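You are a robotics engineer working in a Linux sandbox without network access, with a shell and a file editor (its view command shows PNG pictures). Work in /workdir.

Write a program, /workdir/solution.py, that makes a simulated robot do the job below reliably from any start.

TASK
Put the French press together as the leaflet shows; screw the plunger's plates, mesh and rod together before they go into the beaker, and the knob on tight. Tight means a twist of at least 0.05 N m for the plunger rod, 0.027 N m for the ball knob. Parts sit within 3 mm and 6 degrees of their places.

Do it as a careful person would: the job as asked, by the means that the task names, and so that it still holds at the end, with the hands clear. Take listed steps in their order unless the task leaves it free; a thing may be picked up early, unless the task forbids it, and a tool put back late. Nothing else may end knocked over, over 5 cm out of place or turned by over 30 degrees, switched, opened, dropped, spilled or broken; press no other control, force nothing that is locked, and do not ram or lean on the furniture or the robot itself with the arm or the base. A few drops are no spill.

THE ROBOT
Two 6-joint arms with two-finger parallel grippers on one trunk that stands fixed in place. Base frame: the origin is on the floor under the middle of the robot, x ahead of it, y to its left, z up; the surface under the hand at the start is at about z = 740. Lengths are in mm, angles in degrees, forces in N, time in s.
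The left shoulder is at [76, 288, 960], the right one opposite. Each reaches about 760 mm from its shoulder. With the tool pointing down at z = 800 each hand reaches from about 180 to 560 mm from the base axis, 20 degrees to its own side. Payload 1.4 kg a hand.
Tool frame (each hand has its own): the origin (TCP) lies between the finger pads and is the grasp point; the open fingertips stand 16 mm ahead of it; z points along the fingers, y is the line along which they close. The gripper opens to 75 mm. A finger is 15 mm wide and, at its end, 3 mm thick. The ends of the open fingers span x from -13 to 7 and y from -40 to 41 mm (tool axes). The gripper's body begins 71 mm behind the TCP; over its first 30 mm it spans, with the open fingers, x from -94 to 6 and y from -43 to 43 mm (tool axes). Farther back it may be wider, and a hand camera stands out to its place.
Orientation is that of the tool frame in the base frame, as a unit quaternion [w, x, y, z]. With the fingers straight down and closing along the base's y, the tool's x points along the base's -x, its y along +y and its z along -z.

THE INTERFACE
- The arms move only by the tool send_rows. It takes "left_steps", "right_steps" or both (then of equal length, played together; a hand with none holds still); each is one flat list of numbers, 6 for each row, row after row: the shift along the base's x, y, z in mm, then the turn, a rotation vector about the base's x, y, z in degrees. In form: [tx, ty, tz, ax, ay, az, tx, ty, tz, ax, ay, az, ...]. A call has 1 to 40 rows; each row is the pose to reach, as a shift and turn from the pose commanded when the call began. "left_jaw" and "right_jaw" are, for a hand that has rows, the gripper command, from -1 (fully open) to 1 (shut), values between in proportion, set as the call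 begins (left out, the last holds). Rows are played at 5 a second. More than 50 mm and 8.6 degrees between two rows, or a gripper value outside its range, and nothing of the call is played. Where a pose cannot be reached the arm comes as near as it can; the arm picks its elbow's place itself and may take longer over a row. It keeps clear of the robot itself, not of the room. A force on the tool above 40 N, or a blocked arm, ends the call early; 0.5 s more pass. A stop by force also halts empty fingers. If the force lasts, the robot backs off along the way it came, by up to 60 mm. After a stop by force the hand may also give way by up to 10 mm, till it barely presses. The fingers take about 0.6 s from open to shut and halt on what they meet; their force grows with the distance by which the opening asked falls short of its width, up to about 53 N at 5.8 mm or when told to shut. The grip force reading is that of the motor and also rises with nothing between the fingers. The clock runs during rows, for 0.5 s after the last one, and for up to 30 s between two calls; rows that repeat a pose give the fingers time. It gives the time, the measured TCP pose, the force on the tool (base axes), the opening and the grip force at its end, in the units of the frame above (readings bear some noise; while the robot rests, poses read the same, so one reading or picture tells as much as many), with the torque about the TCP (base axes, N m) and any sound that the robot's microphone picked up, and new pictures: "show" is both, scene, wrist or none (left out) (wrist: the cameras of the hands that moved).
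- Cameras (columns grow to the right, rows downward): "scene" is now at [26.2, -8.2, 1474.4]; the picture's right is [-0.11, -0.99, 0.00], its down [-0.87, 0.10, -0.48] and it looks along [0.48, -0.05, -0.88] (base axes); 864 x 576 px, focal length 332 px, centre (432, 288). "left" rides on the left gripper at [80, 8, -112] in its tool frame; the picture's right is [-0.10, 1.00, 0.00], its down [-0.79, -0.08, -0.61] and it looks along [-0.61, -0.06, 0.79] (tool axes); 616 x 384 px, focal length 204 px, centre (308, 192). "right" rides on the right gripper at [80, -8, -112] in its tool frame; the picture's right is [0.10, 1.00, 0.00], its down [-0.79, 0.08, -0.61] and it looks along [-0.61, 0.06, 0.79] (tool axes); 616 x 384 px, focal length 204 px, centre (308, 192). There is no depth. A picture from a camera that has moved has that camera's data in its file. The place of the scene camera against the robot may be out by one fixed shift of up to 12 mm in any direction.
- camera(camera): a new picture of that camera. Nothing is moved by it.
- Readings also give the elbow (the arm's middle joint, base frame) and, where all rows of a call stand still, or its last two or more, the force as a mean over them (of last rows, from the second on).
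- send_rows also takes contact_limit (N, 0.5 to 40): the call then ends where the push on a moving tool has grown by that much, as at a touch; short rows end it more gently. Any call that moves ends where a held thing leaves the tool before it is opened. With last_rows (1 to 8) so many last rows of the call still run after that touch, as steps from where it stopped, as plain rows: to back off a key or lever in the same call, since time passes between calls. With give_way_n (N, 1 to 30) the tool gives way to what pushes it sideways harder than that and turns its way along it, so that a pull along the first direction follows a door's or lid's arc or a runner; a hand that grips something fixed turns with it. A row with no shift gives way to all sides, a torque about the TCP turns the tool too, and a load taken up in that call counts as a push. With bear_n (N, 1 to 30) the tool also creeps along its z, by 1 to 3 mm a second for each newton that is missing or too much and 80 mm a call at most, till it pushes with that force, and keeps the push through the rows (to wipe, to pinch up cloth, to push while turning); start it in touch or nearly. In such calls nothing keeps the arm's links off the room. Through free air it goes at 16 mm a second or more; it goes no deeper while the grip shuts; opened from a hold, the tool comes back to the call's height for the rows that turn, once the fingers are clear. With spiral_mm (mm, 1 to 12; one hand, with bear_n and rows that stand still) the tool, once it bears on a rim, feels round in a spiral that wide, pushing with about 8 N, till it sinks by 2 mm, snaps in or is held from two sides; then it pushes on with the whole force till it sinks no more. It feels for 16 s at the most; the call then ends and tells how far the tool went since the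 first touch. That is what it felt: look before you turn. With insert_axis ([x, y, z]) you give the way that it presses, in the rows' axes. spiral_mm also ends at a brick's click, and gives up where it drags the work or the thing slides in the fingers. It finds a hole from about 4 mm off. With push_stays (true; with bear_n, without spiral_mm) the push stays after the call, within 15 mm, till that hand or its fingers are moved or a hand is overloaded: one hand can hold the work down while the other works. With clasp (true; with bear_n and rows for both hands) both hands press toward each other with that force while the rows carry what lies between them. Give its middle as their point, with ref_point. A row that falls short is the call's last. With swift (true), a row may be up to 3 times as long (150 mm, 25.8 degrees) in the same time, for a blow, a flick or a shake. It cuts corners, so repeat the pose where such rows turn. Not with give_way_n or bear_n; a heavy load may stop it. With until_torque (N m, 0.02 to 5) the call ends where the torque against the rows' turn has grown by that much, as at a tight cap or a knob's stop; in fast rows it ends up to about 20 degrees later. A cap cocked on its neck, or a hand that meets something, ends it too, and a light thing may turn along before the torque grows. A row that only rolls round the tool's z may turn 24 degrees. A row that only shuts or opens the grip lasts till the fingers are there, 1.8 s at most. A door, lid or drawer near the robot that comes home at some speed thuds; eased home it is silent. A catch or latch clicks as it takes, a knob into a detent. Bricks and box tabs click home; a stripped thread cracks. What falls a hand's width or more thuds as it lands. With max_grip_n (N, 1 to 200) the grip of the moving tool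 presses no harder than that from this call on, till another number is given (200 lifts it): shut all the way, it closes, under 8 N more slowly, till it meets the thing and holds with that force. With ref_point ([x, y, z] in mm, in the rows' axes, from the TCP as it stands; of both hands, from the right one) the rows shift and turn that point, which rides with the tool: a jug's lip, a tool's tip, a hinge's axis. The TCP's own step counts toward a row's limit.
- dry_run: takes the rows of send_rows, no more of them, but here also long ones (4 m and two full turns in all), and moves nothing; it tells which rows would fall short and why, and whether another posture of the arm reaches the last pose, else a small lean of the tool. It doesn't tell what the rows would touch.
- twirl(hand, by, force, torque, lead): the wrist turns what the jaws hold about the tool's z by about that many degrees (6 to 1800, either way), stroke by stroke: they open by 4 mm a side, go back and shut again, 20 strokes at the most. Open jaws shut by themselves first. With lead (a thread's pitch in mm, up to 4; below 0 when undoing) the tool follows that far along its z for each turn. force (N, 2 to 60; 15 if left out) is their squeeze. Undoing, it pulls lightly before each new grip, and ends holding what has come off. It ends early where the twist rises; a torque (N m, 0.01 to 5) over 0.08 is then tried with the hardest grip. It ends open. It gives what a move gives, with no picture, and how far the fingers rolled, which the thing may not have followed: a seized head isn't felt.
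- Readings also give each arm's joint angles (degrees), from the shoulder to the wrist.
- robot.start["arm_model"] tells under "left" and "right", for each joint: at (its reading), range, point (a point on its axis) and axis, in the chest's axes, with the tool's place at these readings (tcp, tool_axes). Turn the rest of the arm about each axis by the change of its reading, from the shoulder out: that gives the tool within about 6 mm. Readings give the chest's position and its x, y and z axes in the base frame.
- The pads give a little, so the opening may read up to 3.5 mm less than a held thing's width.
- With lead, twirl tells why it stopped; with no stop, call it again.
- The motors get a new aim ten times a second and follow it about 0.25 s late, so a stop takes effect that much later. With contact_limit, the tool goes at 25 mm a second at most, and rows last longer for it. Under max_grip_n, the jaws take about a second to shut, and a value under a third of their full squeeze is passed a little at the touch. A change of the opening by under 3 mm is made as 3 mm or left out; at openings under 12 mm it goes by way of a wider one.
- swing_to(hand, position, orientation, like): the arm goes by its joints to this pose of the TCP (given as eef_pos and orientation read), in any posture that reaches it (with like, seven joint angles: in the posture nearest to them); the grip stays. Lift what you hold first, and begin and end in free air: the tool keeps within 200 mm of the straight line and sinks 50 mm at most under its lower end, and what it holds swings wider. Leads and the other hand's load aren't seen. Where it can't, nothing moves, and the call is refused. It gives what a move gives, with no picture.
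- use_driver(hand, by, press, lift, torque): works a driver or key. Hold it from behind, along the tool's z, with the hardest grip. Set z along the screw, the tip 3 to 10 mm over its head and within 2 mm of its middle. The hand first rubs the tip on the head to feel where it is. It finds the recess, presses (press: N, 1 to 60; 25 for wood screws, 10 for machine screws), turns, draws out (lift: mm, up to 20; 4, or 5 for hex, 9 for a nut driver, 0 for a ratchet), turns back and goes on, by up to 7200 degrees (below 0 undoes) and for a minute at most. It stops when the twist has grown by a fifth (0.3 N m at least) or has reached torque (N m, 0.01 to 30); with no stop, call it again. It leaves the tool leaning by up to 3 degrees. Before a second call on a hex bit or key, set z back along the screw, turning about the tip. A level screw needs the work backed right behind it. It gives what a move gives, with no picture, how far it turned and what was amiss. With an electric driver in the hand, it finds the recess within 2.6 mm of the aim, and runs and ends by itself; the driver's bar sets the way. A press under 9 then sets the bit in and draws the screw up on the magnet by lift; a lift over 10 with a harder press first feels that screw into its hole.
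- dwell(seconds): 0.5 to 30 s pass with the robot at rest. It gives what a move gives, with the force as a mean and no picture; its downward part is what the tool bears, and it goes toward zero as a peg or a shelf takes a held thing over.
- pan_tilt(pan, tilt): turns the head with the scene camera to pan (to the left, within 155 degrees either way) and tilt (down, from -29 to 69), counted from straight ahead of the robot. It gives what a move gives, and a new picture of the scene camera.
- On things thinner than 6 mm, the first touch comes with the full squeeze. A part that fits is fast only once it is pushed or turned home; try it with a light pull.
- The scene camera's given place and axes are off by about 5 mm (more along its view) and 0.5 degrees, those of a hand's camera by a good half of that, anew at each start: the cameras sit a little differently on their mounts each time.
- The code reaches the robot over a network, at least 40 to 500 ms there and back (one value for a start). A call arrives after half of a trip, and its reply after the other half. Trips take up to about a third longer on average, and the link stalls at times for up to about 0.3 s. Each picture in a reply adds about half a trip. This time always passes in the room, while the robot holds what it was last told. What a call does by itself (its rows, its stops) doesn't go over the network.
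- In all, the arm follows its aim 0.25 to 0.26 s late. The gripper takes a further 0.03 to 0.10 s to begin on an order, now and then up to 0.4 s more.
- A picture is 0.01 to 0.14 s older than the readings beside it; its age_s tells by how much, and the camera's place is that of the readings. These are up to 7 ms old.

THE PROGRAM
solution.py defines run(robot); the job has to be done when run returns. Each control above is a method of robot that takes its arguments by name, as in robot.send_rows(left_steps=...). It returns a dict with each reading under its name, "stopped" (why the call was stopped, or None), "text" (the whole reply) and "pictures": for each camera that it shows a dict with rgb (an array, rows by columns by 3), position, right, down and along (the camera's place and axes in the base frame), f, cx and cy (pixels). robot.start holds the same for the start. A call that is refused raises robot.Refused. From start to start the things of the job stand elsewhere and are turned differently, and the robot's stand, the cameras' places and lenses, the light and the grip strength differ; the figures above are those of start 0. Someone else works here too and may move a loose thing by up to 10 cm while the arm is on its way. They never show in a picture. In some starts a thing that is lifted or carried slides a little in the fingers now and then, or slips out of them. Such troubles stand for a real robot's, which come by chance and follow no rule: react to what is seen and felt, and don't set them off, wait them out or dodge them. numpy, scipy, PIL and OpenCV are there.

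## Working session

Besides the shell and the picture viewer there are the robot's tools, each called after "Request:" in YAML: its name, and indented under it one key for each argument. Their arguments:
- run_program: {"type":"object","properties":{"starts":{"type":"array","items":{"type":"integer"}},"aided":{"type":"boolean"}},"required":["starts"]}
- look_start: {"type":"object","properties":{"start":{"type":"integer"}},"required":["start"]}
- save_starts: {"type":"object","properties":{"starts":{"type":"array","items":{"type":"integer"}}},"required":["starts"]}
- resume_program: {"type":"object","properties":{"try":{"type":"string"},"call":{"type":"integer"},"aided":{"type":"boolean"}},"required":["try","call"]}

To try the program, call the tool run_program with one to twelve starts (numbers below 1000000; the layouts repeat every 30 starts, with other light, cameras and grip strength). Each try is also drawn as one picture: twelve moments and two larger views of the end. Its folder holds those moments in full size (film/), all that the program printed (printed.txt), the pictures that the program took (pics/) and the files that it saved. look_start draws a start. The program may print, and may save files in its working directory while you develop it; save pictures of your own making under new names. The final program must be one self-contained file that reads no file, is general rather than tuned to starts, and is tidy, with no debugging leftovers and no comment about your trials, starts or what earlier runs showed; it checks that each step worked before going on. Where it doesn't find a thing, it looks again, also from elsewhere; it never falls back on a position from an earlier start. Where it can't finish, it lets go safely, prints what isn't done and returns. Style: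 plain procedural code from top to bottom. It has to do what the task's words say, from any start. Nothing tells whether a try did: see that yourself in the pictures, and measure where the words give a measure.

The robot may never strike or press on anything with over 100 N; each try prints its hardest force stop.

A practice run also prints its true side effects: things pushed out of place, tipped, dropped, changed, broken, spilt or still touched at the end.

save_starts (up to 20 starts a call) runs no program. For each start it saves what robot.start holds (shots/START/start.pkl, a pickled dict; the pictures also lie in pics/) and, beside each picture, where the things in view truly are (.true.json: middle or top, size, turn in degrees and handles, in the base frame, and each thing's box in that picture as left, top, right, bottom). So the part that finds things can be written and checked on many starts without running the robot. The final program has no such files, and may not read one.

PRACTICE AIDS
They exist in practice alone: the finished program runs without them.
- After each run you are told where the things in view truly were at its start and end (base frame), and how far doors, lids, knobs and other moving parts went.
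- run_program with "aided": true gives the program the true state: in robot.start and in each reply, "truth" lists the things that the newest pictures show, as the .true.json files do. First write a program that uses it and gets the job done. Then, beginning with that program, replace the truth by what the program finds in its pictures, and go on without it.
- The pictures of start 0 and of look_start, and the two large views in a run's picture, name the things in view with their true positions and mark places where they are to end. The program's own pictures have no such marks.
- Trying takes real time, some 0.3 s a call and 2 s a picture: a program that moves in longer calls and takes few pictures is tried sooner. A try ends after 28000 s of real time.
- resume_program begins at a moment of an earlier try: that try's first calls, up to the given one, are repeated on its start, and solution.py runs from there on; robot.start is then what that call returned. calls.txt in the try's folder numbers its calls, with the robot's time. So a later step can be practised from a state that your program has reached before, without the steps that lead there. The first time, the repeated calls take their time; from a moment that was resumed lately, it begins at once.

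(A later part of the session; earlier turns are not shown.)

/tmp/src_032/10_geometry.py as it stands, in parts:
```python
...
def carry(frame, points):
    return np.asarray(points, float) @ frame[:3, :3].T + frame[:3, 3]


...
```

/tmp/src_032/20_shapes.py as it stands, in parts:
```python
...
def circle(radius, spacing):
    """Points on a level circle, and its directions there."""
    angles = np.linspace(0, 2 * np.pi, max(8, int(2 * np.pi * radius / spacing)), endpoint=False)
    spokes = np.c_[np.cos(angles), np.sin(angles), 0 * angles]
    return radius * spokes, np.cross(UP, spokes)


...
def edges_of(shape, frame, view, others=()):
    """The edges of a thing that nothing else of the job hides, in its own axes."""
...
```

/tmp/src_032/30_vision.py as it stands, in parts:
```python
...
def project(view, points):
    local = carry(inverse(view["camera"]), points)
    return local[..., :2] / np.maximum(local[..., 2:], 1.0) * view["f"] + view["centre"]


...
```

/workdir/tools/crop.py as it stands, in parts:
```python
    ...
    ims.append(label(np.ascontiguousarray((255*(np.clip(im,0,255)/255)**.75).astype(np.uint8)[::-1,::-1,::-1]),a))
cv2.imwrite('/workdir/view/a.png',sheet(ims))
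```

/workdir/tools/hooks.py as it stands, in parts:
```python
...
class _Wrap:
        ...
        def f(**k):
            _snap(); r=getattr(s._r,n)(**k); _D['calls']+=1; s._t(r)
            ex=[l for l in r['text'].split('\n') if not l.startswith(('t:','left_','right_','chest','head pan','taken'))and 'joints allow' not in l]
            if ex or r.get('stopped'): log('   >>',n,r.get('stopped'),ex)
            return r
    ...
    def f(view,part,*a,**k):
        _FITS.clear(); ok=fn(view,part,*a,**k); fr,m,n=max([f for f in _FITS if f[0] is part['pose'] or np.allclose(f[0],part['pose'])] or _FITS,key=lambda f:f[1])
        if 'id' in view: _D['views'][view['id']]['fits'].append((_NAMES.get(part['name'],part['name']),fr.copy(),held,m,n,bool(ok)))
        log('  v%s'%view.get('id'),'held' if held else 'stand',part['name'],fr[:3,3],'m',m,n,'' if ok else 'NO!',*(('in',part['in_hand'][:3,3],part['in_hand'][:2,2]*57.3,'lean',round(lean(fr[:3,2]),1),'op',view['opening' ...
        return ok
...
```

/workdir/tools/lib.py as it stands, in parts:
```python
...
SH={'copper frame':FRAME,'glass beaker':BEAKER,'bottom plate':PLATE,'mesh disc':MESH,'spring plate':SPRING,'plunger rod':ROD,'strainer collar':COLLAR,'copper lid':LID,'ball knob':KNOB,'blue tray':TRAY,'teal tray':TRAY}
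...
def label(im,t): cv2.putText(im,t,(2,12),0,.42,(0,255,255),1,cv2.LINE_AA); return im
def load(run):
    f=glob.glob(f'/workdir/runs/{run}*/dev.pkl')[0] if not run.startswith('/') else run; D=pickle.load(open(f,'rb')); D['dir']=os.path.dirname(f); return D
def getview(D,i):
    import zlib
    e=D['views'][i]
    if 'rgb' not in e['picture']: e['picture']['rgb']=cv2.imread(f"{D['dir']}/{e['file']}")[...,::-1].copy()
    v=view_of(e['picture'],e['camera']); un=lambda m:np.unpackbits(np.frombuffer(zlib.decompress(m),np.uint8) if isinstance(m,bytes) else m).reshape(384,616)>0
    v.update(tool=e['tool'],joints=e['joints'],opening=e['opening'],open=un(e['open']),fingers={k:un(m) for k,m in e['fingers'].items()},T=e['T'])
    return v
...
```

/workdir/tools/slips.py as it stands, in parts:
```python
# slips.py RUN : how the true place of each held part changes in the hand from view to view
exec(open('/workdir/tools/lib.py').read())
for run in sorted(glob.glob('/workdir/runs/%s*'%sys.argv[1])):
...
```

Request:
run_program:
  starts: [139,141,142,143,144,145,146,147,149,150,151,152]
  aided: true

```text
start 139: the program ran to its end; ended at 1403 s after 638 calls; force stops 0; side effects: none; picture: runs/038_start139/film.png
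truly, at the start (base frame, mm): copper frame middle [510.0, -84.0, 789.0], turned -75.0 degrees; glass beaker middle [575.0, -362.0, 806.0], turned -97.0 degrees; bottom plate middle [455.0, 240.0, 759.0], turned -90.0 degrees; mesh disc middle [545.0, 240.0, 757.0], turned -90.0 degrees; spring plate middle [545.0, 150.0, 759.0], turned -90.0 degrees; strainer collar middle [587.0, -266.0, 756.0], turned -97.0 degrees; copper lid middle [480.0, -350.0, 757.0], turned -97.0 degrees; plunger rod middle [455.0, 150.0, 821.0], turned -90.0 degrees; ball knob middle [492.0, -254.0, 757.0], turned -97.0 degrees; red napkin middle [461.0, -626.0, 756.0], its own corners [[426.0, -599.0, 741.0], [473.0, -547.0, 752.0], [559.0, -594.0, 766.0], [399.0, -721.0, 741.0]], 32% lying open; blue tray middle [500.0, 195.0, 752.0], turned -90.0 degrees; teal tray middle [533.0, -308.0, 747.0], turned -97.0 degrees
truly, at the end (base frame, mm): copper frame middle [347.0, -51.0, 789.0], turned -61.0 degrees; glass beaker middle [337.0, -33.0, 812.0], turned -52.0 degrees; bottom plate middle [337.0, -34.0, 769.0], turned -95.0 degrees; mesh disc middle [337.0, -34.0, 765.0], turned -92.0 degrees; spring plate middle [337.0, -34.0, 769.0], turned -45.0 degrees; strainer collar middle [337.0, -34.0, 871.0], turned -63.0 degrees; copper lid middle [337.0, -34.0, 890.0], turned -50.0 degrees; plunger rod middle [337.0, -34.0, 849.0], turned -106.0 degrees; ball knob middle [337.0, -34.0, 930.0], turned -145.0 degrees; red napkin middle [461.0, -626.0, 756.0], its own corners [[426.0, -599.0, 741.0], [473.0, -547.0, 752.0], [559.0, -594.0, 766.0], [399.0, -721.0, 741.0]], 32% lying open; teal tray middle [533.0, -308.0, 747.0], turned -97.0 degrees; blue tray middle [500.0, 196.0,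 752.0], turned -90.0 degrees
The French press is together.

start 141: the program ran to its end; ended at 1274 s after 599 calls; force stops 0; side effects: none; picture: runs/038_start141/film.png
truly, at the start (base frame, mm): copper frame middle [466.0, -29.0, 789.0], turned 41.0 degrees; glass beaker middle [444.0, -344.0, 806.0], turned -89.0 degrees; bottom plate middle [416.0, 237.0, 759.0], turned -88.0 degrees; mesh disc middle [506.0, 240.0, 757.0], turned -88.0 degrees; spring plate middle [509.0, 150.0, 759.0], turned -88.0 degrees; strainer collar middle [442.0, -248.0, 756.0], turned -89.0 degrees; copper lid middle [348.0, -345.0, 757.0], turned -89.0 degrees; plunger rod middle [419.0, 147.0, 821.0], turned -88.0 degrees; ball knob middle [346.0, -249.0, 757.0], turned -89.0 degrees; teal tray middle [395.0, -296.0, 747.0], turned -89.0 degrees; blue tray middle [463.0, 193.0, 752.0], turned -88.0 degrees
truly, at the end (base frame, mm): copper frame middle [312.0, -6.0, 789.0], turned 61.0 degrees; glass beaker middle [301.0, -24.0, 812.0], turned -38.0 degrees; bottom plate middle [301.0, -25.0, 769.0], turned -95.0 degrees; mesh disc middle [301.0, -25.0, 765.0], turned -96.0 degrees; spring plate middle [302.0, -25.0, 769.0], turned -24.0 degrees; strainer collar middle [300.0, -24.0, 871.0], turned -42.0 degrees; copper lid middle [300.0, -24.0, 890.0], turned 15.0 degrees; plunger rod middle [301.0, -25.0, 849.0], turned -102.0 degrees; ball knob middle [301.0, -25.0, 930.0], turned -138.0 degrees; red napkin middle [411.0, -626.0, 756.0], its own corners [[376.0, -599.0, 741.0], [423.0, -547.0, 752.0], [509.0, -595.0, 766.0], [349.0, -722.0, 741.0]], 32% lying open; teal tray middle [395.0, -296.0, 747.0], turned -89.0 degrees; blue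 tray middle [463.0, 193.0, 752.0], turned -88.0 degrees
The French press is together.

start 142: the program ran to its end; ended at 1360 s after 646 calls; force stops 0; side effects: none; picture: runs/038_start142/film.png
truly, at the start (base frame, mm): copper frame middle [384.0, -141.0, 789.0], turned 159.0 degrees; glass beaker middle [426.0, -401.0, 806.0], turned -83.0 degrees; bottom plate middle [355.0, 190.0, 759.0], turned -90.0 degrees; mesh disc middle [445.0, 190.0, 757.0], turned -90.0 degrees; spring plate middle [445.0, 100.0, 759.0], turned -90.0 degrees; strainer collar middle [414.0, -305.0, 756.0], turned -83.0 degrees; copper lid middle [330.0, -412.0, 757.0], turned -83.0 degrees; plunger rod middle [355.0, 100.0, 821.0], turned -90.0 degrees; ball knob middle [319.0, -317.0, 757.0], turned -83.0 degrees; teal tray middle [372.0, -359.0, 747.0], turned -83.0 degrees; blue tray middle [400.0, 145.0, 752.0], turned -90.0 degrees
truly, at the end (base frame, mm): copper frame middle [284.0, -23.0, 789.0], turned -177.0 degrees; glass beaker middle [304.0, -22.0, 812.0], turned -23.0 degrees; mesh disc middle [304.0, -23.0, 765.0], turned -19.0 degrees; spring plate middle [304.0, -24.0, 769.0], turned -54.0 degrees; strainer collar middle [303.0, -23.0, 871.0], turned -32.0 degrees; copper lid middle [303.0, -24.0, 890.0], turned 14.0 degrees; plunger rod middle [304.0, -24.0, 849.0], turned -99.0 degrees; ball knob middle [304.0, -24.0, 930.0], turned -120.0 degrees; teal tray middle [372.0, -359.0, 747.0], turned -83.0 degrees; red napkin middle [361.0, -676.0, 756.0], its own corners [[326.0, -649.0, 741.0], [373.0, -597.0, 752.0], [459.0, -645.0, 766.0], [299.0, -772.0, 741.0]], 32% lying open; blue tray middle [398.0, 146.0, 752.0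], turned -90.0 degrees
The French press is together.

start 143: the program ran to its end; ended at 1429 s after 661 calls; force stops 0; side effects: none; picture: runs/038_start143/film.png
truly, at the start (base frame, mm): copper frame middle [469.0, -3.0, 789.0], turned 134.0 degrees; glass beaker middle [516.0, -351.0, 806.0], turned -92.0 degrees; bottom plate middle [405.0, 240.0, 759.0], turned -90.0 degrees; mesh disc middle [495.0, 240.0, 757.0], turned -90.0 degrees; spring plate middle [495.0, 150.0, 759.0], turned -90.0 degrees; strainer collar middle [520.0, -255.0, 756.0], turned -92.0 degrees; copper lid middle [421.0, -347.0, 757.0], turned -92.0 degrees; plunger rod middle [405.0, 150.0, 821.0], turned -90.0 degrees; ball knob middle [424.0, -251.0, 757.0], turned -92.0 degrees; teal tray middle [470.0, -301.0, 747.0], turned -92.0 degrees; blue tray middle [450.0, 195.0, 752.0], turned -90.0 degrees; leaflet middle [726.0, -83.0, 873.0], turned -79.0 degrees
truly, at the end (base frame, mm): copper frame middle [285.0, -12.0, 789.0], turned 151.0 degrees; glass beaker middle [303.0, -22.0, 812.0], turned -41.0 degrees; bottom plate middle [303.0, -23.0, 769.0], turned -125.0 degrees; mesh disc middle [302.0, -22.0, 765.0], turned -131.0 degrees; spring plate middle [303.0, -23.0, 769.0], turned -72.0 degrees; strainer collar middle [303.0, -22.0, 871.0], turned -47.0 degrees; copper lid middle [303.0, -23.0, 890.0], turned -24.0 degrees; plunger rod middle [303.0, -23.0, 849.0], turned -134.0 degrees; ball knob middle [303.0, -23.0, 930.0], turned -152.0 degrees; red napkin middle [411.0, -626.0, 756.0], its own corners [[376.0, -599.0, 741.0], [423.0, -547.0, 752.0], [509.0, -595.0, 766.0], [349.0, -722.0, 741.0]], 32% lying open; teal tray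 middle [470.0, -301.0, 747.0], turned -92.0 degrees; blue tray middle [450.0, 196.0, 752.0], turned -90.0 degrees
The French press is together.

start 144: the program ran to its end; ended at 1463 s after 672 calls; force stops 0; side effects: none; picture: runs/038_start144/film.png
truly, at the start (base frame, mm): copper frame middle [474.0, 27.0, 789.0], turned -151.0 degrees; glass beaker middle [555.0, -303.0, 806.0], turned -86.0 degrees; bottom plate middle [455.0, 290.0, 759.0], turned -90.0 degrees; mesh disc middle [545.0, 290.0, 757.0], turned -90.0 degrees; spring plate middle [545.0, 200.0, 759.0], turned -90.0 degrees; strainer collar middle [548.0, -208.0, 756.0], turned -86.0 degrees; copper lid middle [459.0, -311.0, 757.0], turned -86.0 degrees; plunger rod middle [455.0, 200.0, 821.0], turned -90.0 degrees; ball knob middle [452.0, -215.0, 757.0], turned -86.0 degrees; red napkin middle [461.0, -576.0, 756.0], its own corners [[426.0, -549.0, 741.0], [473.0, -497.0, 752.0], [559.0, -544.0, 766.0], [399.0, -671.0, 741.0]], 32% lying open; blue tray middle [500.0, 245.0, 752.0], turned -90.0 degrees; teal tray middle [503.0, -259.0, 747.0], turned -86.0 degrees
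truly, at the end (base frame, mm): copper frame middle [320.0, -23.0, 789.0], turned -174.0 degrees; glass beaker middle [340.0, -22.0, 812.0], turned -45.0 degrees; bottom plate middle [340.0, -22.0, 769.0], turned -89.0 degrees; mesh disc middle [340.0, -22.0, 765.0], turned -29.0 degrees; spring plate middle [340.0, -23.0, 769.0], turned -56.0 degrees; strainer collar middle [340.0, -22.0, 871.0], turned -61.0 degrees; copper lid middle [339.0, -22.0, 890.0], turned -44.0 degrees; plunger rod middle [340.0, -22.0, 849.0], turned -96.0 degrees; ball knob middle [340.0, -22.0, 930.0], turned -152.0 degrees; red napkin middle [461.0, -576.0, 756.0], its own corners [[426.0, -549.0, 741.0], [473.0, -497.0, 752.0], [559.0, -544.0, 766.0], [399.0, -671.0, 741.0]], 32% lying open; teal tray middle [503.0, -259.0, 747.0], turned -86.0 degrees; blue tray middle [499.0, 245.0, 752.0], turned -90.0 degrees
The French press is together.

start 145: the program ran to its end; ended at 2492 s after 1693 calls; force stops 0; side effects: none; picture: runs/038_start145/film.png
truly, at the start (base frame, mm): copper frame middle [427.0, -74.0, 789.0], turned 151.0 degrees; glass beaker middle [463.0, -334.0, 806.0], turned -90.0 degrees; bottom plate middle [355.0, 240.0, 759.0], turned -90.0 degrees; mesh disc middle [445.0, 240.0, 757.0], turned -90.0 degrees; spring plate middle [445.0, 150.0, 759.0], turned -90.0 degrees; strainer collar middle [463.0, -238.0, 756.0], turned -90.0 degrees; copper lid middle [367.0, -334.0, 757.0], turned -90.0 degrees; plunger rod middle [355.0, 150.0, 821.0], turned -90.0 degrees; ball knob middle [367.0, -238.0, 757.0], turned -90.0 degrees; teal tray middle [415.0, -286.0, 747.0], turned -90.0 degrees; blue tray middle [400.0, 195.0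, 752.0], turned -90.0 degrees; leaflet middle [646.0, -67.0, 873.0], turned -92.0 degrees
truly, at the end (base frame, mm): copper frame middle [282.0, -24.0, 789.0], turned 171.0 degrees; glass beaker middle [302.0, -28.0, 812.0], turned -38.0 degrees; bottom plate middle [302.0, -28.0, 769.0], turned -152.0 degrees; mesh disc middle [302.0, -29.0, 765.0], turned -150.0 degrees; spring plate middle [302.0, -28.0, 769.0], turned -113.0 degrees; strainer collar middle [302.0, -28.0, 871.0], turned -51.0 degrees; copper lid middle [301.0, -28.0, 890.0], turned -19.0 degrees; plunger rod middle [302.0, -28.0, 849.0], turned -156.0 degrees; ball knob middle [302.0, -28.0, 930.0], turned -148.0 degrees; red napkin middle [361.0, -626.0, 756.0], its own corners [[326.0, -599.0, 741.0], [373.0, -547.0, 752.0], [459.0, -594.0, 766.0], [299.0, -721.0, 741.0]], 32% lying open; teal tray middle [415.0, -286.0, 747.0], turned -90.0 degrees; blue tray middle [399.0, 196.0, 752.0], turned -90.0 degrees
the rod doesn't go onto the frame
the rod doesn't go onto the frame
the right arm was stopped: stopped in row 4 (right hand): the held thing left the tool; the commanded pose is now the measured one
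The French press is together.

start 146: the program ran to its end; ended at 1310 s after 611 calls; force stops 0; side effects: none; picture: runs/038_start146/film.png
truly, at the start (base frame, mm): copper frame middle [451.0, -78.0, 789.0], turned 68.0 degrees; glass beaker middle [498.0, -353.0, 806.0], turned -90.0 degrees; bottom plate middle [405.0, 240.0, 759.0], turned -90.0 degrees; mesh disc middle [495.0, 240.0, 757.0], turned -90.0 degrees; spring plate middle [495.0, 150.0, 759.0], turned -90.0 degrees; strainer collar middle [498.0, -257.0, 756.0], turned -90.0 degrees; copper lid middle [402.0, -353.0, 757.0], turned -90.0 degrees; plunger rod middle [405.0, 150.0, 821.0], turned -90.0 degrees; ball knob middle [402.0, -257.0, 757.0], turned -90.0 degrees; teal tray middle [450.0, -305.0, 747.0], turned -90.0 degrees; blue tray middle [450.0, 195.0, 752.0], turned -90.0 degrees
truly, at the end (base frame, mm): copper frame middle [304.0, -2.0, 789.0], turned 90.0 degrees; glass beaker middle [304.0, -23.0, 812.0], turned -40.0 degrees; mesh disc middle [304.0, -24.0, 765.0], turned -127.0 degrees; spring plate middle [303.0, -24.0, 769.0], turned -87.0 degrees; strainer collar middle [303.0, -23.0, 871.0], turned -53.0 degrees; copper lid middle [303.0, -25.0, 890.0], turned -38.0 degrees; plunger rod middle [303.0, -25.0, 849.0], turned -134.0 degrees; ball knob middle [303.0, -25.0, 930.0], turned -150.0 degrees; red napkin middle [411.0, -626.0, 756.0], its own corners [[376.0, -599.0, 741.0], [423.0, -547.0, 752.0], [509.0, -594.0, 766.0], [349.0, -721.0, 741.0]], 32% lying open; teal tray middle [450.0, -305.0, 747.0], turned -90.0 degrees; blue tray middle [450.0, 196.0, 752.0], turned -90.0 degrees
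The French press is together.

start 147: the program ran to its end; ended at 1308 s after 638 calls; force stops 0; side effects: none; picture: runs/038_start147/film.png
truly, at the start (base frame, mm): copper frame middle [531.0, 46.0, 789.0], turned 81.0 degrees; glass beaker middle [426.0, -315.0, 806.0], turned -114.0 degrees; bottom plate middle [405.0, 290.0, 759.0], turned -90.0 degrees; mesh disc middle [495.0, 290.0, 757.0], turned -90.0 degrees; spring plate middle [495.0, 200.0, 759.0], turned -90.0 degrees; strainer collar middle [465.0, -227.0, 756.0], turned -114.0 degrees; copper lid middle [338.0, -276.0, 757.0], turned -114.0 degrees; plunger rod middle [405.0, 200.0, 821.0], turned -90.0 degrees; ball knob middle [377.0, -188.0, 757.0], turned -114.0 degrees; blue tray middle [450.0, 245.0, 752.0], turned -90.0 degrees; teal tray middle [401.0, -251.0, 747.0], turned -114.0 degrees
truly, at the end (base frame, mm): copper frame middle [307.0, 9.0, 789.0], turned 66.0 degrees; glass beaker middle [298.0, -10.0, 812.0], turned -65.0 degrees; bottom plate middle [298.0, -11.0, 769.0], turned -121.0 degrees; mesh disc middle [297.0, -11.0, 765.0], turned -137.0 degrees; spring plate middle [297.0, -11.0, 769.0], turned -81.0 degrees; strainer collar middle [298.0, -10.0, 871.0], turned -75.0 degrees; copper lid middle [297.0, -11.0, 890.0], turned -61.0 degrees; plunger rod middle [298.0, -11.0, 849.0], turned -130.0 degrees; ball knob middle [298.0, -11.0, 930.0], turned -178.0 degrees; red napkin middle [411.0, -576.0, 756.0], its own corners [[376.0, -549.0, 741.0], [423.0, -497.0, 752.0], [509.0, -544.0, 766.0], [349.0, -671.0, 741.0]], 32% lying open; teal tray middle [401.0, -251.0, 747.0], turned -114.0 degrees; blue tray middle [450.0, 245.0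, 752.0], turned -90.0 degrees
The French press is together.

start 149: the program ran to its end; ended at 1319 s after 682 calls; force stops 0; side effects: none; picture: runs/038_start149/film.png
truly, at the start (base frame, mm): copper frame middle [544.0, 8.0, 789.0], turned 85.0 degrees; glass beaker middle [562.0, -241.0, 806.0], turned -83.0 degrees; bottom plate middle [455.0, 340.0, 759.0], turned -90.0 degrees; mesh disc middle [545.0, 340.0, 757.0], turned -90.0 degrees; spring plate middle [545.0, 250.0, 759.0], turned -90.0 degrees; strainer collar middle [550.0, -146.0, 756.0], turned -83.0 degrees; copper lid middle [467.0, -253.0, 757.0], turned -83.0 degrees; plunger rod middle [455.0, 250.0, 821.0], turned -90.0 degrees; ball knob middle [455.0, -158.0, 757.0], turned -83.0 degrees; red napkin middle [461.0, -526.0, 756.0], its own corners [[426.0, -499.0, 741.0], [473.0, -447.0, 752.0], [559.0, -495.0, 766.0], [399.0, -622.0, 741.0]], 32% lying open; blue tray middle [500.0, 295.0, 752.0], turned -90.0 degrees; teal tray middle [509.0, -200.0, 747.0], turned -83.0 degrees
truly, at the end (base frame, mm): copper frame middle [349.0, -17.0, 789.0], turned 101.0 degrees; glass beaker middle [352.0, -37.0, 812.0], turned -52.0 degrees; bottom plate middle [352.0, -39.0, 769.0], turned -94.0 degrees; mesh disc middle [351.0, -38.0, 765.0], turned -107.0 degrees; spring plate middle [352.0, -38.0, 769.0], turned -18.0 degrees; strainer collar middle [352.0, -38.0, 871.0], turned -56.0 degrees; copper lid middle [352.0, -38.0, 890.0], turned -26.0 degrees; plunger rod middle [352.0, -39.0, 849.0], turned -103.0 degrees; ball knob middle [352.0, -39.0, 930.0], turned -157.0 degrees; red napkin middle [461.0, -526.0, 756.0], its own corners [[426.0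, -499.0, 741.0], [473.0, -447.0, 752.0], [559.0, -495.0, 766.0], [399.0, -622.0, 741.0]], 32% lying open; blue tray middle [499.0, 295.0, 752.0], turned -90.0 degrees; teal tray middle [509.0, -200.0, 747.0], turned -83.0 degrees
The French press is together.

start 150: the program ran to its end; ended at 1241 s after 610 calls; force stops 0; side effects: none; picture: runs/038_start150/film.png
truly, at the start (base frame, mm): copper frame middle [453.0, -30.0, 789.0], turned 11.0 degrees; glass beaker middle [469.0, -290.0, 806.0], turned -84.0 degrees; bottom plate middle [330.0, 288.0, 759.0], turned -91.0 degrees; mesh disc middle [420.0, 286.0, 757.0], turned -91.0 degrees; spring plate middle [418.0, 196.0, 759.0], turned -91.0 degrees; strainer collar middle [459.0, -194.0, 756.0], turned -84.0 degrees; copper lid middle [374.0, -300.0, 757.0], turned -84.0 degrees; plunger rod middle [328.0, 199.0, 821.0], turned -91.0 degrees; ball knob middle [363.0, -205.0, 757.0], turned -84.0 degrees; blue tray middle [374.0, 242.0, 752.0], turned -91.0 degrees; teal tray middle [416.0, -247.0, 747.0], turned -84.0 degrees; leaflet middle [709.0, -2.0, 873.0], turned -108.0 degrees
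truly, at the end (base frame, mm): copper frame middle [311.0, -21.0, 789.0], turned 24.0 degrees; glass beaker middle [291.0, -30.0, 812.0], turned -42.0 degrees; mesh disc middle [290.0, -30.0, 765.0], turned 175.0 degrees; spring plate middle [291.0, -31.0, 769.0], turned -123.0 degrees; strainer collar middle [292.0, -30.0, 871.0], turned -58.0 degrees; copper lid middle [291.0, -31.0, 890.0], turned -39.0 degrees; plunger rod middle [291.0, -31.0, 849.0], turned -173.0 degrees; ball knob middle [291.0, -31.0, 930.0], turned -155.0 degrees; red napkin middle [361.0, -576.0, 756.0], its own corners [[326.0, -549.0, 741.0], [373.0, -497.0, 752.0], [459.0, -544.0, 766.0], [299.0, -671.0, 741.0]], 32% lying open; blue tray middle [374.0, 243.0, 752.0], turned -91.0 degrees; teal tray middle [416.0, -247.0, 747.0], turned -84.0 degrees
The French press is together.

start 151: the program ran to its end; ended at 1381 s after 682 calls; force stops 0; side effects: none; picture: runs/038_start151/film.png
truly, at the start (base frame, mm): copper frame middle [441.0, -111.0, 789.0], turned -139.0 degrees; glass beaker middle [427.0, -406.0, 806.0], turned -99.0 degrees; bottom plate middle [355.0, 190.0, 759.0], turned -90.0 degrees; mesh disc middle [445.0, 190.0, 757.0], turned -90.0 degrees; spring plate middle [445.0, 100.0, 759.0], turned -90.0 degrees; strainer collar middle [443.0, -311.0, 756.0], turned -99.0 degrees; copper lid middle [333.0, -391.0, 757.0], turned -99.0 degrees; plunger rod middle [355.0, 100.0, 821.0], turned -90.0 degrees; ball knob middle [348.0, -296.0, 757.0], turned -99.0 degrees; teal tray middle [388.0, -351.0, 747.0], turned -99.0 degrees; blue tray middle [400.0, 145.0, 752.0], turned -90.0 degrees
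truly, at the end (base frame, mm): copper frame middle [292.0, -41.0, 789.0], turned -119.0 degrees; glass beaker middle [301.0, -23.0, 812.0], turned -39.0 degrees; mesh disc middle [301.0, -24.0, 765.0], turned -75.0 degrees; spring plate middle [301.0, -24.0, 769.0], turned -80.0 degrees; strainer collar middle [300.0, -23.0, 871.0], turned -54.0 degrees; copper lid middle [300.0, -24.0, 890.0], turned -36.0 degrees; plunger rod middle [301.0, -24.0, 849.0], turned -140.0 degrees; ball knob middle [301.0, -24.0, 930.0], turned 150.0 degrees; teal tray middle [388.0, -351.0, 747.0], turned -99.0 degrees; red napkin middle [361.0, -676.0, 756.0], its own corners [[326.0, -649.0, 741.0], [373.0, -597.0, 752.0], [459.0, -645.0, 766.0], [299.0, -772.0, 741.0]], 32% lying open; blue tray middle [399.0, 146.0, 752.0], turned -90.0 degrees
The French press is together.

start 152: the program ran to its end; ended at 1470 s after 661 calls; force stops 0; side effects: none; picture: runs/038_start152/film.png
truly, at the start (base frame, mm): copper frame middle [546.0, -38.0, 789.0], turned 54.0 degrees; glass beaker middle [494.0, -337.0, 806.0], turned -83.0 degrees; bottom plate middle [455.0, 240.0, 759.0], turned -90.0 degrees; mesh disc middle [545.0, 240.0, 757.0], turned -90.0 degrees; spring plate middle [545.0, 150.0, 759.0], turned -90.0 degrees; strainer collar middle [483.0, -242.0, 756.0], turned -83.0 degrees; copper lid middle [399.0, -349.0, 757.0], turned -83.0 degrees; plunger rod middle [455.0, 150.0, 821.0], turned -90.0 degrees; ball knob middle [388.0, -254.0, 757.0], turned -83.0 degrees; teal tray middle [441.0, -296.0, 747.0], turned -83.0 degrees; blue tray middle [500.0, 195.0, 752.0], turned -90.0 degrees
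truly, at the end (base frame, mm): copper frame middle [363.0, -9.0, 789.0], turned 77.0 degrees; glass beaker middle [358.0, -30.0, 812.0], turned -42.0 degrees; bottom plate middle [356.0, -31.0, 769.0], turned -50.0 degrees; mesh disc middle [357.0, -30.0, 765.0], turned -52.0 degrees; spring plate middle [357.0, -31.0, 769.0], turned 18.0 degrees; strainer collar middle [357.0, -31.0, 871.0], turned -32.0 degrees; copper lid middle [356.0, -31.0, 890.0], turned 37.0 degrees; plunger rod middle [356.0, -31.0, 849.0], turned -59.0 degrees; ball knob middle [356.0, -31.0, 930.0], turned -145.0 degrees; red napkin middle [461.0, -626.0, 756.0], its own corners [[426.0, -599.0, 741.0], [473.0, -547.0, 752.0], [559.0, -595.0, 766.0], [399.0, -722.0, 741.0]], 32% lying open; teal tray middle [441.0, -296.0, 747.0], turned -83.0 degrees; blue tray middle [499.0, 195.0, 752.0], turned -90.0 degrees
The French press is together.
```

```bash
cd /workdir; tools/T 038; grep -n "!!!\|RECOVER\|SLIDE\|take \|>>" runs/038_start145/log.txt | grep -v "torque grew" | cut -c1-200
```

```text
139: rod:3 | R 12>-2r14>-11r8>-11r6 kno:3 | K -27>-39r11>-39r4>-39r4
141: rod:3 | R 15>-1r13>-5r5>-7r4 kno:3 | K -27>-36r9>-36r4>-36r4
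142: rod:3 | R 12>-2r15>-8r7>-10r4 S-kno kno:3 | K -8>-21r11>-21r4>-21r4
143: rod:3 | R 15>0>-6r8>-8r4 kno:3 | K -3>-17r15>-17r4>-18r4
144: rod:3 | R 5>-1r5>-5r5>-6r6 kno:3 | K -41>-56r13>-56r5>-56r4
145: S-fra rod:3 | R 19>3>-3>-5 !sink_plunger !sink_plunger rod:7 !seat_lid kno:3 | K 21>9r11>9r4>8r4
146: rod:3 | R 16>0r13>-8>-9r8 kno:3 | K 1>-15F>-15r4>-16r4
147: rod:3 | R 15>0r13>-7r8>-8r9 kno:3 | K -35>-48r15>-49r4>-48r4
149: S-mes spr:2 rod:3 | R 1>-3r4>-6r4>-8r4 kno:3 | K -39>-53r13>-54r4>-54r4
150: S-spr rod:3 | R 17>2>1>-2 kno:3 | K 33>18F>18r6>18r4
151: rod:3 | R 14>-3>-7>-9 rod:4 kno:3 | K -54>-70r15>-69r4>-70r4
152: S-fra spr:2 rod:3 | R 0>-5r5>-7r4>-8r4 kno:3 | K -71>-85r12>-86r4>-86r4
29:[70 167] take frame  
31:[71 170]   v27 SLIDE frame [-6.3 31.6 93.2] [-0.6 33.  94.8] [-4. -1.]
43:[90 199] take beaker  
70:[134 263] take mesh  
90:[159 298] take spring plate  
110:[185 334] take rod  
186:[353 724] take rod  
382:[778 1200] !!! sink_plunger Mishap("the rod doesn't go onto the frame") 
383:[782 1205] RECOVER False 
384:[782 1205] take rod  
580:[1204 1675] !!! sink_plunger Mishap("the rod doesn't go onto the frame") 
581:[1208 1680] RECOVER False 
582:[1208 1680] take rod  
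688:[1456 1969] take collar  
716:[1501 2032]    >> send_rows stopped in row 4 (right hand): the held thing left the tool; the commanded pose is now the measured one ['stopped in row 4 (right hand): the held thing left the tool; t
717:[1501 2032] !!! seat_lid Mishap('the right arm was stopped: stopped in row 4 (right hand): the held thing left the tool; the commanded pose is now the measured one') 
719:[1508 2047] RECOVER False 
726:[1518 2063] take lid  
749:[1554 2115] take knob  
```

```bash
cd /workdir; W=175 tools/L 038_start145 176 222; echo ...;  W=175 tools/L 038_start145 660 690
```

```text
[343 701] v94 stand spring plate [340. 268. 756.] m 1 66 y 162 dz -1.8 | 338 256 756 t0 y18
[343 701] tighten rod spring plate True r-b -5 k-r -64 | 338 256 762 t0 y-26 | 367 -238 744 t0 y-90
[346 712] v95 stand spring plate [338.2 262. 756.] m 0.88 68 y -163 dz -0.2 | 338 256 756 t0 y18
[346 712] SCREW_ROD r-b -5 k-r -64 | 338 256 762 t0 y-26 | 367 -238 744 t0 y-90
[346 712] best_stance pitch 21 twist 0
[347 714] v96 stand rod [337.9 262. 762.] m 0.76 154 y -163 dz 2.5 | 338 256 762 t0 y-26
[348 716] v97 stand rod [338.4 262.1 762.] m 0.76 160 y -162 dz 1.7 | 338 256 762 t0 y-26
[350 718] v98 stand rod [338.8 262. 762.] m 0.72 179 y -127 dz 0.4 | 338 256 762 t0 y-26
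[351 720] v99 held rod [338.9 262.4 762.] m 0.76 126 in [40.6 0.6 106.4] [-20.9 -0.1] lean 0.1 op 4.8 | 338 256 762 t0 y-26
[353 724] v100 held rod [331.1 262.4 811.3] m 0.77 126 in [40.6 0.4 106.1] [-21. -0.] lean 1.4 op 4.8 | 333 256 811 t1 y-26
[353 724] take rod 
[353 724] best_stance pitch 21 twist 0
[354 729] v101 held rod [326. -51.3 939.8] m 0.74 126 in [40.6 0.4 106.] [-21. 0.] lean 5.4 op 4.8 | 321 -53 939 t5 y-71
[354 729] v101 stand frame [311.2 -31.6 740.] m 0.42 84 y 173 dz 0.7 | 304 -27 740 t0 y172
[356 731] v102 held rod [309.3 -28.3 903.2] m 0.76 126 in [40.6 0.3 106.1] [-20.9 0.] lean 0.5 op 4.8 | 308 -37 903 t1 y-71
[356 731] v102 stand frame [313. -34.1 740.] m 0.44 227 y 173 dz -2 | 304 -27 740 t0 y172
[361 737] v103 held rod [312.9 -34.7 899.] m 0.74 127 in [40.6 0.3 106.1] [-20.9 0.] lean 0.5 op 4.8 | 312 -43 899 t1 y-71
[361 737] v103 stand frame [314.7 -32.6 740.] m 0.4 227 y 173 dz -1.2 | 304 -27 740 t0 y172
[366 742] v104 held rod [313.8 -32.7 896.] m 0.73 127 in [40.5 0.3 106.1] [-20.9 0.] lean 0.7 op 4.8 | 312 -42 895 t1 y-71
[366 742] v104 stand frame [316.6 -32.7 740.] m 0.42 230 y 173 dz 1.9 | 304 -27 740 t0 y172
[371 748] v105 held rod [316.8 -33.9 899.8] m 0.74 127 in [40.5 0.3 106.1] [-20.9 0.] lean 0.4 op 4.8 | 315 -43 900 t1 y-71
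[371 748] v105 stand frame [315.9 -35.9 740.] m 0.42 227 y 173 dz -1.2 | 304 -27 740 t0 y172
[374 751] v106 held rod [315.6 -36.1 898.3] m 0.74 127 in [40.5 0.3 106.1] [-20.9 0.] lean 0.4 op 4.8 | 315 -44 898 t1 y-71
[374 751] v106 stand frame [313.6 -32.8 740.] m 0.41 231 y 173 dz -0.1 | 304 -27 740 t0 y172
[383 761] feel_down frame 134.89 
[384 761] v107 held rod [314.3 -34.9 893.1] m 0.78 127 in [40.5 0.4 106.] [-20.9 0.] lean 0.2 op 4.8 | 313 -43 893 t0 y-70
[384 761] v107 stand frame [312.3 -34.1 740.] m 0.45 229 y 173 dz -1.2 | 304 -27 740 t0 y172
[386 764] v108 held rod [311.7 -32.5 897.5] m 0.76 127 in [40.5 0.3 106.1] [-20.9 0.] lean 0.5 op 4.8 | 311 -41 897 t1 y-70
[386 764] v108 stand frame [314.7 -32.9 740.] m 0.43 231 y 173 dz -1.8 | 304 -27 740 t0 y172
[388 766] v109 held rod [313.2 -33.1 898.2] m 0.76 127 in [40.5 0.3 106.1] [-20.9 0.] lean 0.4 op 4.8 | 312 -42 898 t1 y-70
[388 766] v109 stand frame [315.2 -32.2 740.] m 0.41 229 y 173 dz -1.7 | 304 -27 740 t0 y172
[393 772] v110 held rod [314.5 -31.8 897.8] m 0.75 127 in [40.5 0.3 106.1] [-20.9 0.] lean 0.5 op 4.8 | 313 -41 898 t1 y-70
[393 772] v110 stand frame [315.9 -32.2 740.] m 0.41 233 y 173 dz 1.6 | 304 -27 740 t0 y172
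[397 777] feel_down frame 134.86 
[398 777] v111 held rod [315.8 -34.5 893.3] m 0.74 127 in [40.5 0.3 105.9] [-21. 0.] lean 0.2 op 4.8 | 314 -43 893 t0 y-70
[398 777] v111 stand frame [312.7 -34.2 740.] m 0.44 226 y 173 dz -0.4 | 304 -27 740 t0 y172
[400 780] v112 held rod [312.9 -31.5 896.3] m 0.71 127 in [40.5 0.3 105.9] [-20.9 0.] lean 0.5 op 4.8 | 312 -40 896 t1 y-70
[400 780] v112 stand frame [312.3 -34.1 740.] m 0.45 233 y 173 dz -1.2 | 304 -27 740 t0 y172
[404 784] v113 held rod [310.3 -34.8 898.3] m 0.75 127 in [40.5 0.3 106.1] [-20.9 0.] lean 0.4 op 4.8 | 310 -42 898 t0 y-70
[404 784] v113 stand frame [314.3 -32.7 740.] m 0.45 229 y 173 dz -1.8 | 304 -27 740 t0 y172
[409 790] v114 held rod [311.4 -31.2 896.2] m 0.74 127 in [40.5 0.3 106.] [-20.9 0.] lean 0.8 op 4.8 | 310 -41 896 t1 y-70
[409 790] v114 stand frame [313.2 -33.5 740.] m 0.43 233 y 173 dz -1 | 304 -27 740 t0 y172
[414 795] v115 held rod [311.6 -33.6 898.3] m 0.73 127 in [40.5 0.3 106.] [-20.9 0.] lean 0.4 op 4.8 | 311 -42 898 t0 y-70
[414 795] v115 stand frame [316.5 -37. 740.] m 0.42 231 y 173 dz -1.6 | 304 -27 740 t0 y172
[418 800] v116 held rod [314.6 -36.8 897.8] m 0.73 127 in [40.5 0.3 106.] [-20.9 0.] lean 0.4 op 4.8 | 314 -45 897 t0 y-70
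[418 800] v116 stand frame [312.6 -33.5 740.] m 0.38 234 y 173 dz 0.1 | 304 -27 740 t0 y172
[427 811] feel_down frame 134.64 
...
[1381 1874] v314 stand frame [315.9 -32.6 740.] m 0.41 229 y 174 dz -2.9 | 304 -27 740 t0 y172
[1390 1885] feel_down frame 134.55 
[1391 1885] v315 held rod [314.6 -33. 893.2] m 0.69 127 in [40.7 0.1 105.9] [-21. 0.2] lean 0.3 op 4.8 | 313 -41 893 t0 y-66
[1391 1885] v315 stand frame [311.9 -28.2 740.] m 0.42 229 y 174 dz 2.7 | 304 -27 740 t0 y172
[1393 1887] v316 held rod [312.3 -31.1 894.7] m 0.72 127 in [40.6 0.1 106.] [-21. 0.2] lean 0.4 op 4.8 | 312 -39 894 t1 y-66
[1393 1887] v316 stand frame [310.9 -29.5 740.] m 0.39 230 y 173 dz -3.5 | 304 -27 740 t0 y172
[1398 1893] v317 held rod [308.3 -28.8 899.8] m 0.76 127 in [40.7 0.1 106.] [-21. 0.1] lean 0.7 op 4.8 | 308 -37 899 t1 y-66
[1398 1893] v317 stand frame [310.9 -26.9 740.] m 0.41 226 y 173 dz 1.9 | 304 -27 740 t0 y172
[1403 1898] v318 held rod [308.4 -25.9 897.9] m 0.77 127 in [40.7 0.2 105.9] [-21. 0.1] lean 0.9 op 4.8 | 307 -35 897 t1 y-66
[1403 1898] v318 stand frame [310.6 -24.8 740.] m 0.38 231 y 173 dz -1.2 | 304 -27 740 t0 y172
[1408 1904] v319 held rod [307.9 -23.4 897.5] m 0.76 127 in [40.7 0.2 106.] [-21. 0.1] lean 0.9 op 4.8 | 307 -33 897 t1 y-66
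[1408 1904] v319 stand frame [306.9 -22.3 740.] m 0.4 235 y 173 dz 1.4 | 304 -27 740 t0 y172
[1412 1908] v320 held rod [304.6 -21.3 897.3] m 0.79 127 in [40.7 0.2 106.] [-21. 0.1] lean 0.9 op 4.8 | 305 -30 897 t1 y-66
[1412 1908] v320 stand frame [304. -20.7 740.] m 0.57 234 y 172 dz -2.3 | 304 -27 740 t0 y172
[1427 1925] feel_down frame 109.95 
[1427 1925] thread_on frame 25.05 
[1439 1940] feel_down frame 24.23 
[1445 1946] feel_down frame 13.65 
[1445 1946] set_home frame 
[1448 1952] let_go 
[1448 1952] v321 stand frame [304.3 -21.4 740.] m 0.61 429 y 173 dz 0.8 | 304 -27 740 t0 y172
[1448 1952] SINK_PLUNGER 
[1449 1956] best_stance pitch 0 twist 0
[1450 1960] v322 stand collar [461.2 -235.9 744.] m 0.69 202 y 0 dz 1 | 463 -238 744 t0 y-90
[1451 1962] v323 stand collar [461.3 -235.4 744.] m 0.64 247 y -1 dz 1.2 | 463 -238 744 t0 y-90
[1453 1964] v324 stand collar [461.4 -235.5 744.] m 0.57 275 y -1 dz 0.9 | 463 -238 744 t0 y-90
[1454 1966] v325 held collar [461.5 -235.3 744.] m 0.53 248 in [-3.5 0.5 32.4] [-0.5 0.1] lean 0.1 op 58.1 | 463 -238 744 t0 y-90
[1456 1969] v326 held collar [457.9 -235. 770.] m 0.69 249 in [-3.6 0.6 32.5] [-0.1 0.] lean 0.5 op 58.1 | 460 -238 769 t1 y-90
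[1456 1969] take collar 
[1456 1969] best_stance pitch 0 twist 0
[1457 1974] v327 held collar [324.5 3.1 952.8] m 0.73 249 in [-3.6 0.5 32.5] [-0.1 0.1] lean 3.2 op 58.1 | 324 -1 952 t3 y-51
```

```bash
cd /workdir; cat > /tmp/z.py <<'E'
exec(open('/workdir/tools/lib.py').read())
ims=[]; h=int(sys.argv[1]); S=440//(2*h)
for a in sys.argv[2:]:
    run,i=a.split(':'); D=load(run); i=int(i); v=getview(D,i); fits={f[0]:f[1] for f in D["views"][i]["fits"]}
    n=list(fits)[-1]
    c=project(v,carry(fits[n],[0,0,SH[n]['height']*.8])).round().astype(int)
    im=cv2.copyMakeBorder(np.asarray(D['views'][i]['picture']['rgb']),h,h,h,h,0)[c[1]:c[1]+2*h,c[0]:c[0]+2*h,::-1]
    im=cv2.resize(im,None,fx=S,fy=S,interpolation=cv2.INTER_CUBIC); ov=im.copy()
    it=[(SH[k],p) for k,p in fits.items()]
    for (s,p),col in zip(it,[(0,255,0),(0,0,255)]):
        pts,_=edges_of(s,p,v,[o for o in it if o[1] is not p])
        for q in (project(v,carry(p,pts))-(c-h)+0.5)*S: cv2.circle(ov,tuple(int(x) for x in q),1,col,-1)
    ims.append(label(np.ascontiguousarray(np.vstack([im[::-1,::-1],ov[::-1,::-1]])),a))
cv2.imwrite('/workdir/view/a.png',np.hstack(ims))
E
python3 /tmp/z.py 55 038_start145:101 038_start145:102 038_start145:320 036_start122:105
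```

```text
Traceback (most recent call last):
  File "/tmp/z.py", line 8, in <module>
    im=cv2.resize(im,None,fx=S,fy=S,interpolation=cv2.INTER_CUBIC); ov=im.copy()
cv2.error: OpenCV(4.12.0) /io/opencv/modules/imgproc/src/resize.cpp:4208: error: (-215:Assertion failed) !ssize.empty() in function 'resize'
```

View /workdir/view/a.png

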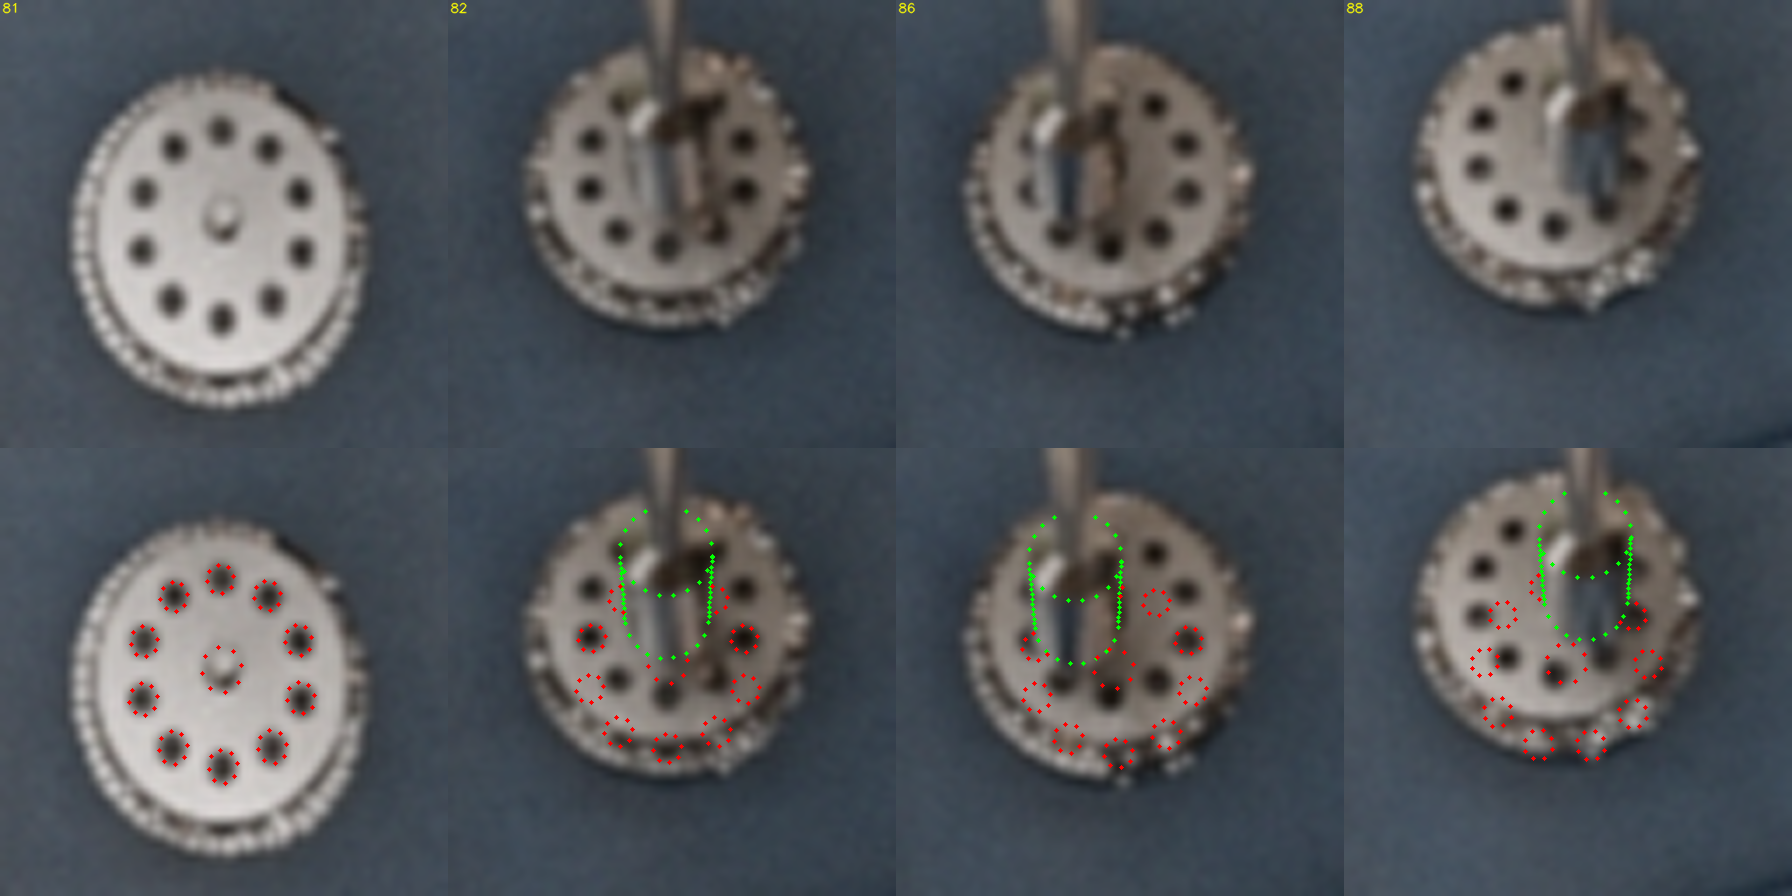

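```bash
cd /workdir; sed -i 's/,h,h,h,h,0)\[c\[1\]:c\[1\]+2\*h,c\[0\]:c\[0\]+2\*h,::-1\]/,400,400,400,400,0)[c[1]+400-h:c[1]+400+h,c[0]+400-h:c[0]+400+h,::-1]/' /tmp/z.py; python3 /tmp/z.py 73 038_start145:101 038_start145:102 038_start145:320 036_start122:105
```

```text
(no output)
```

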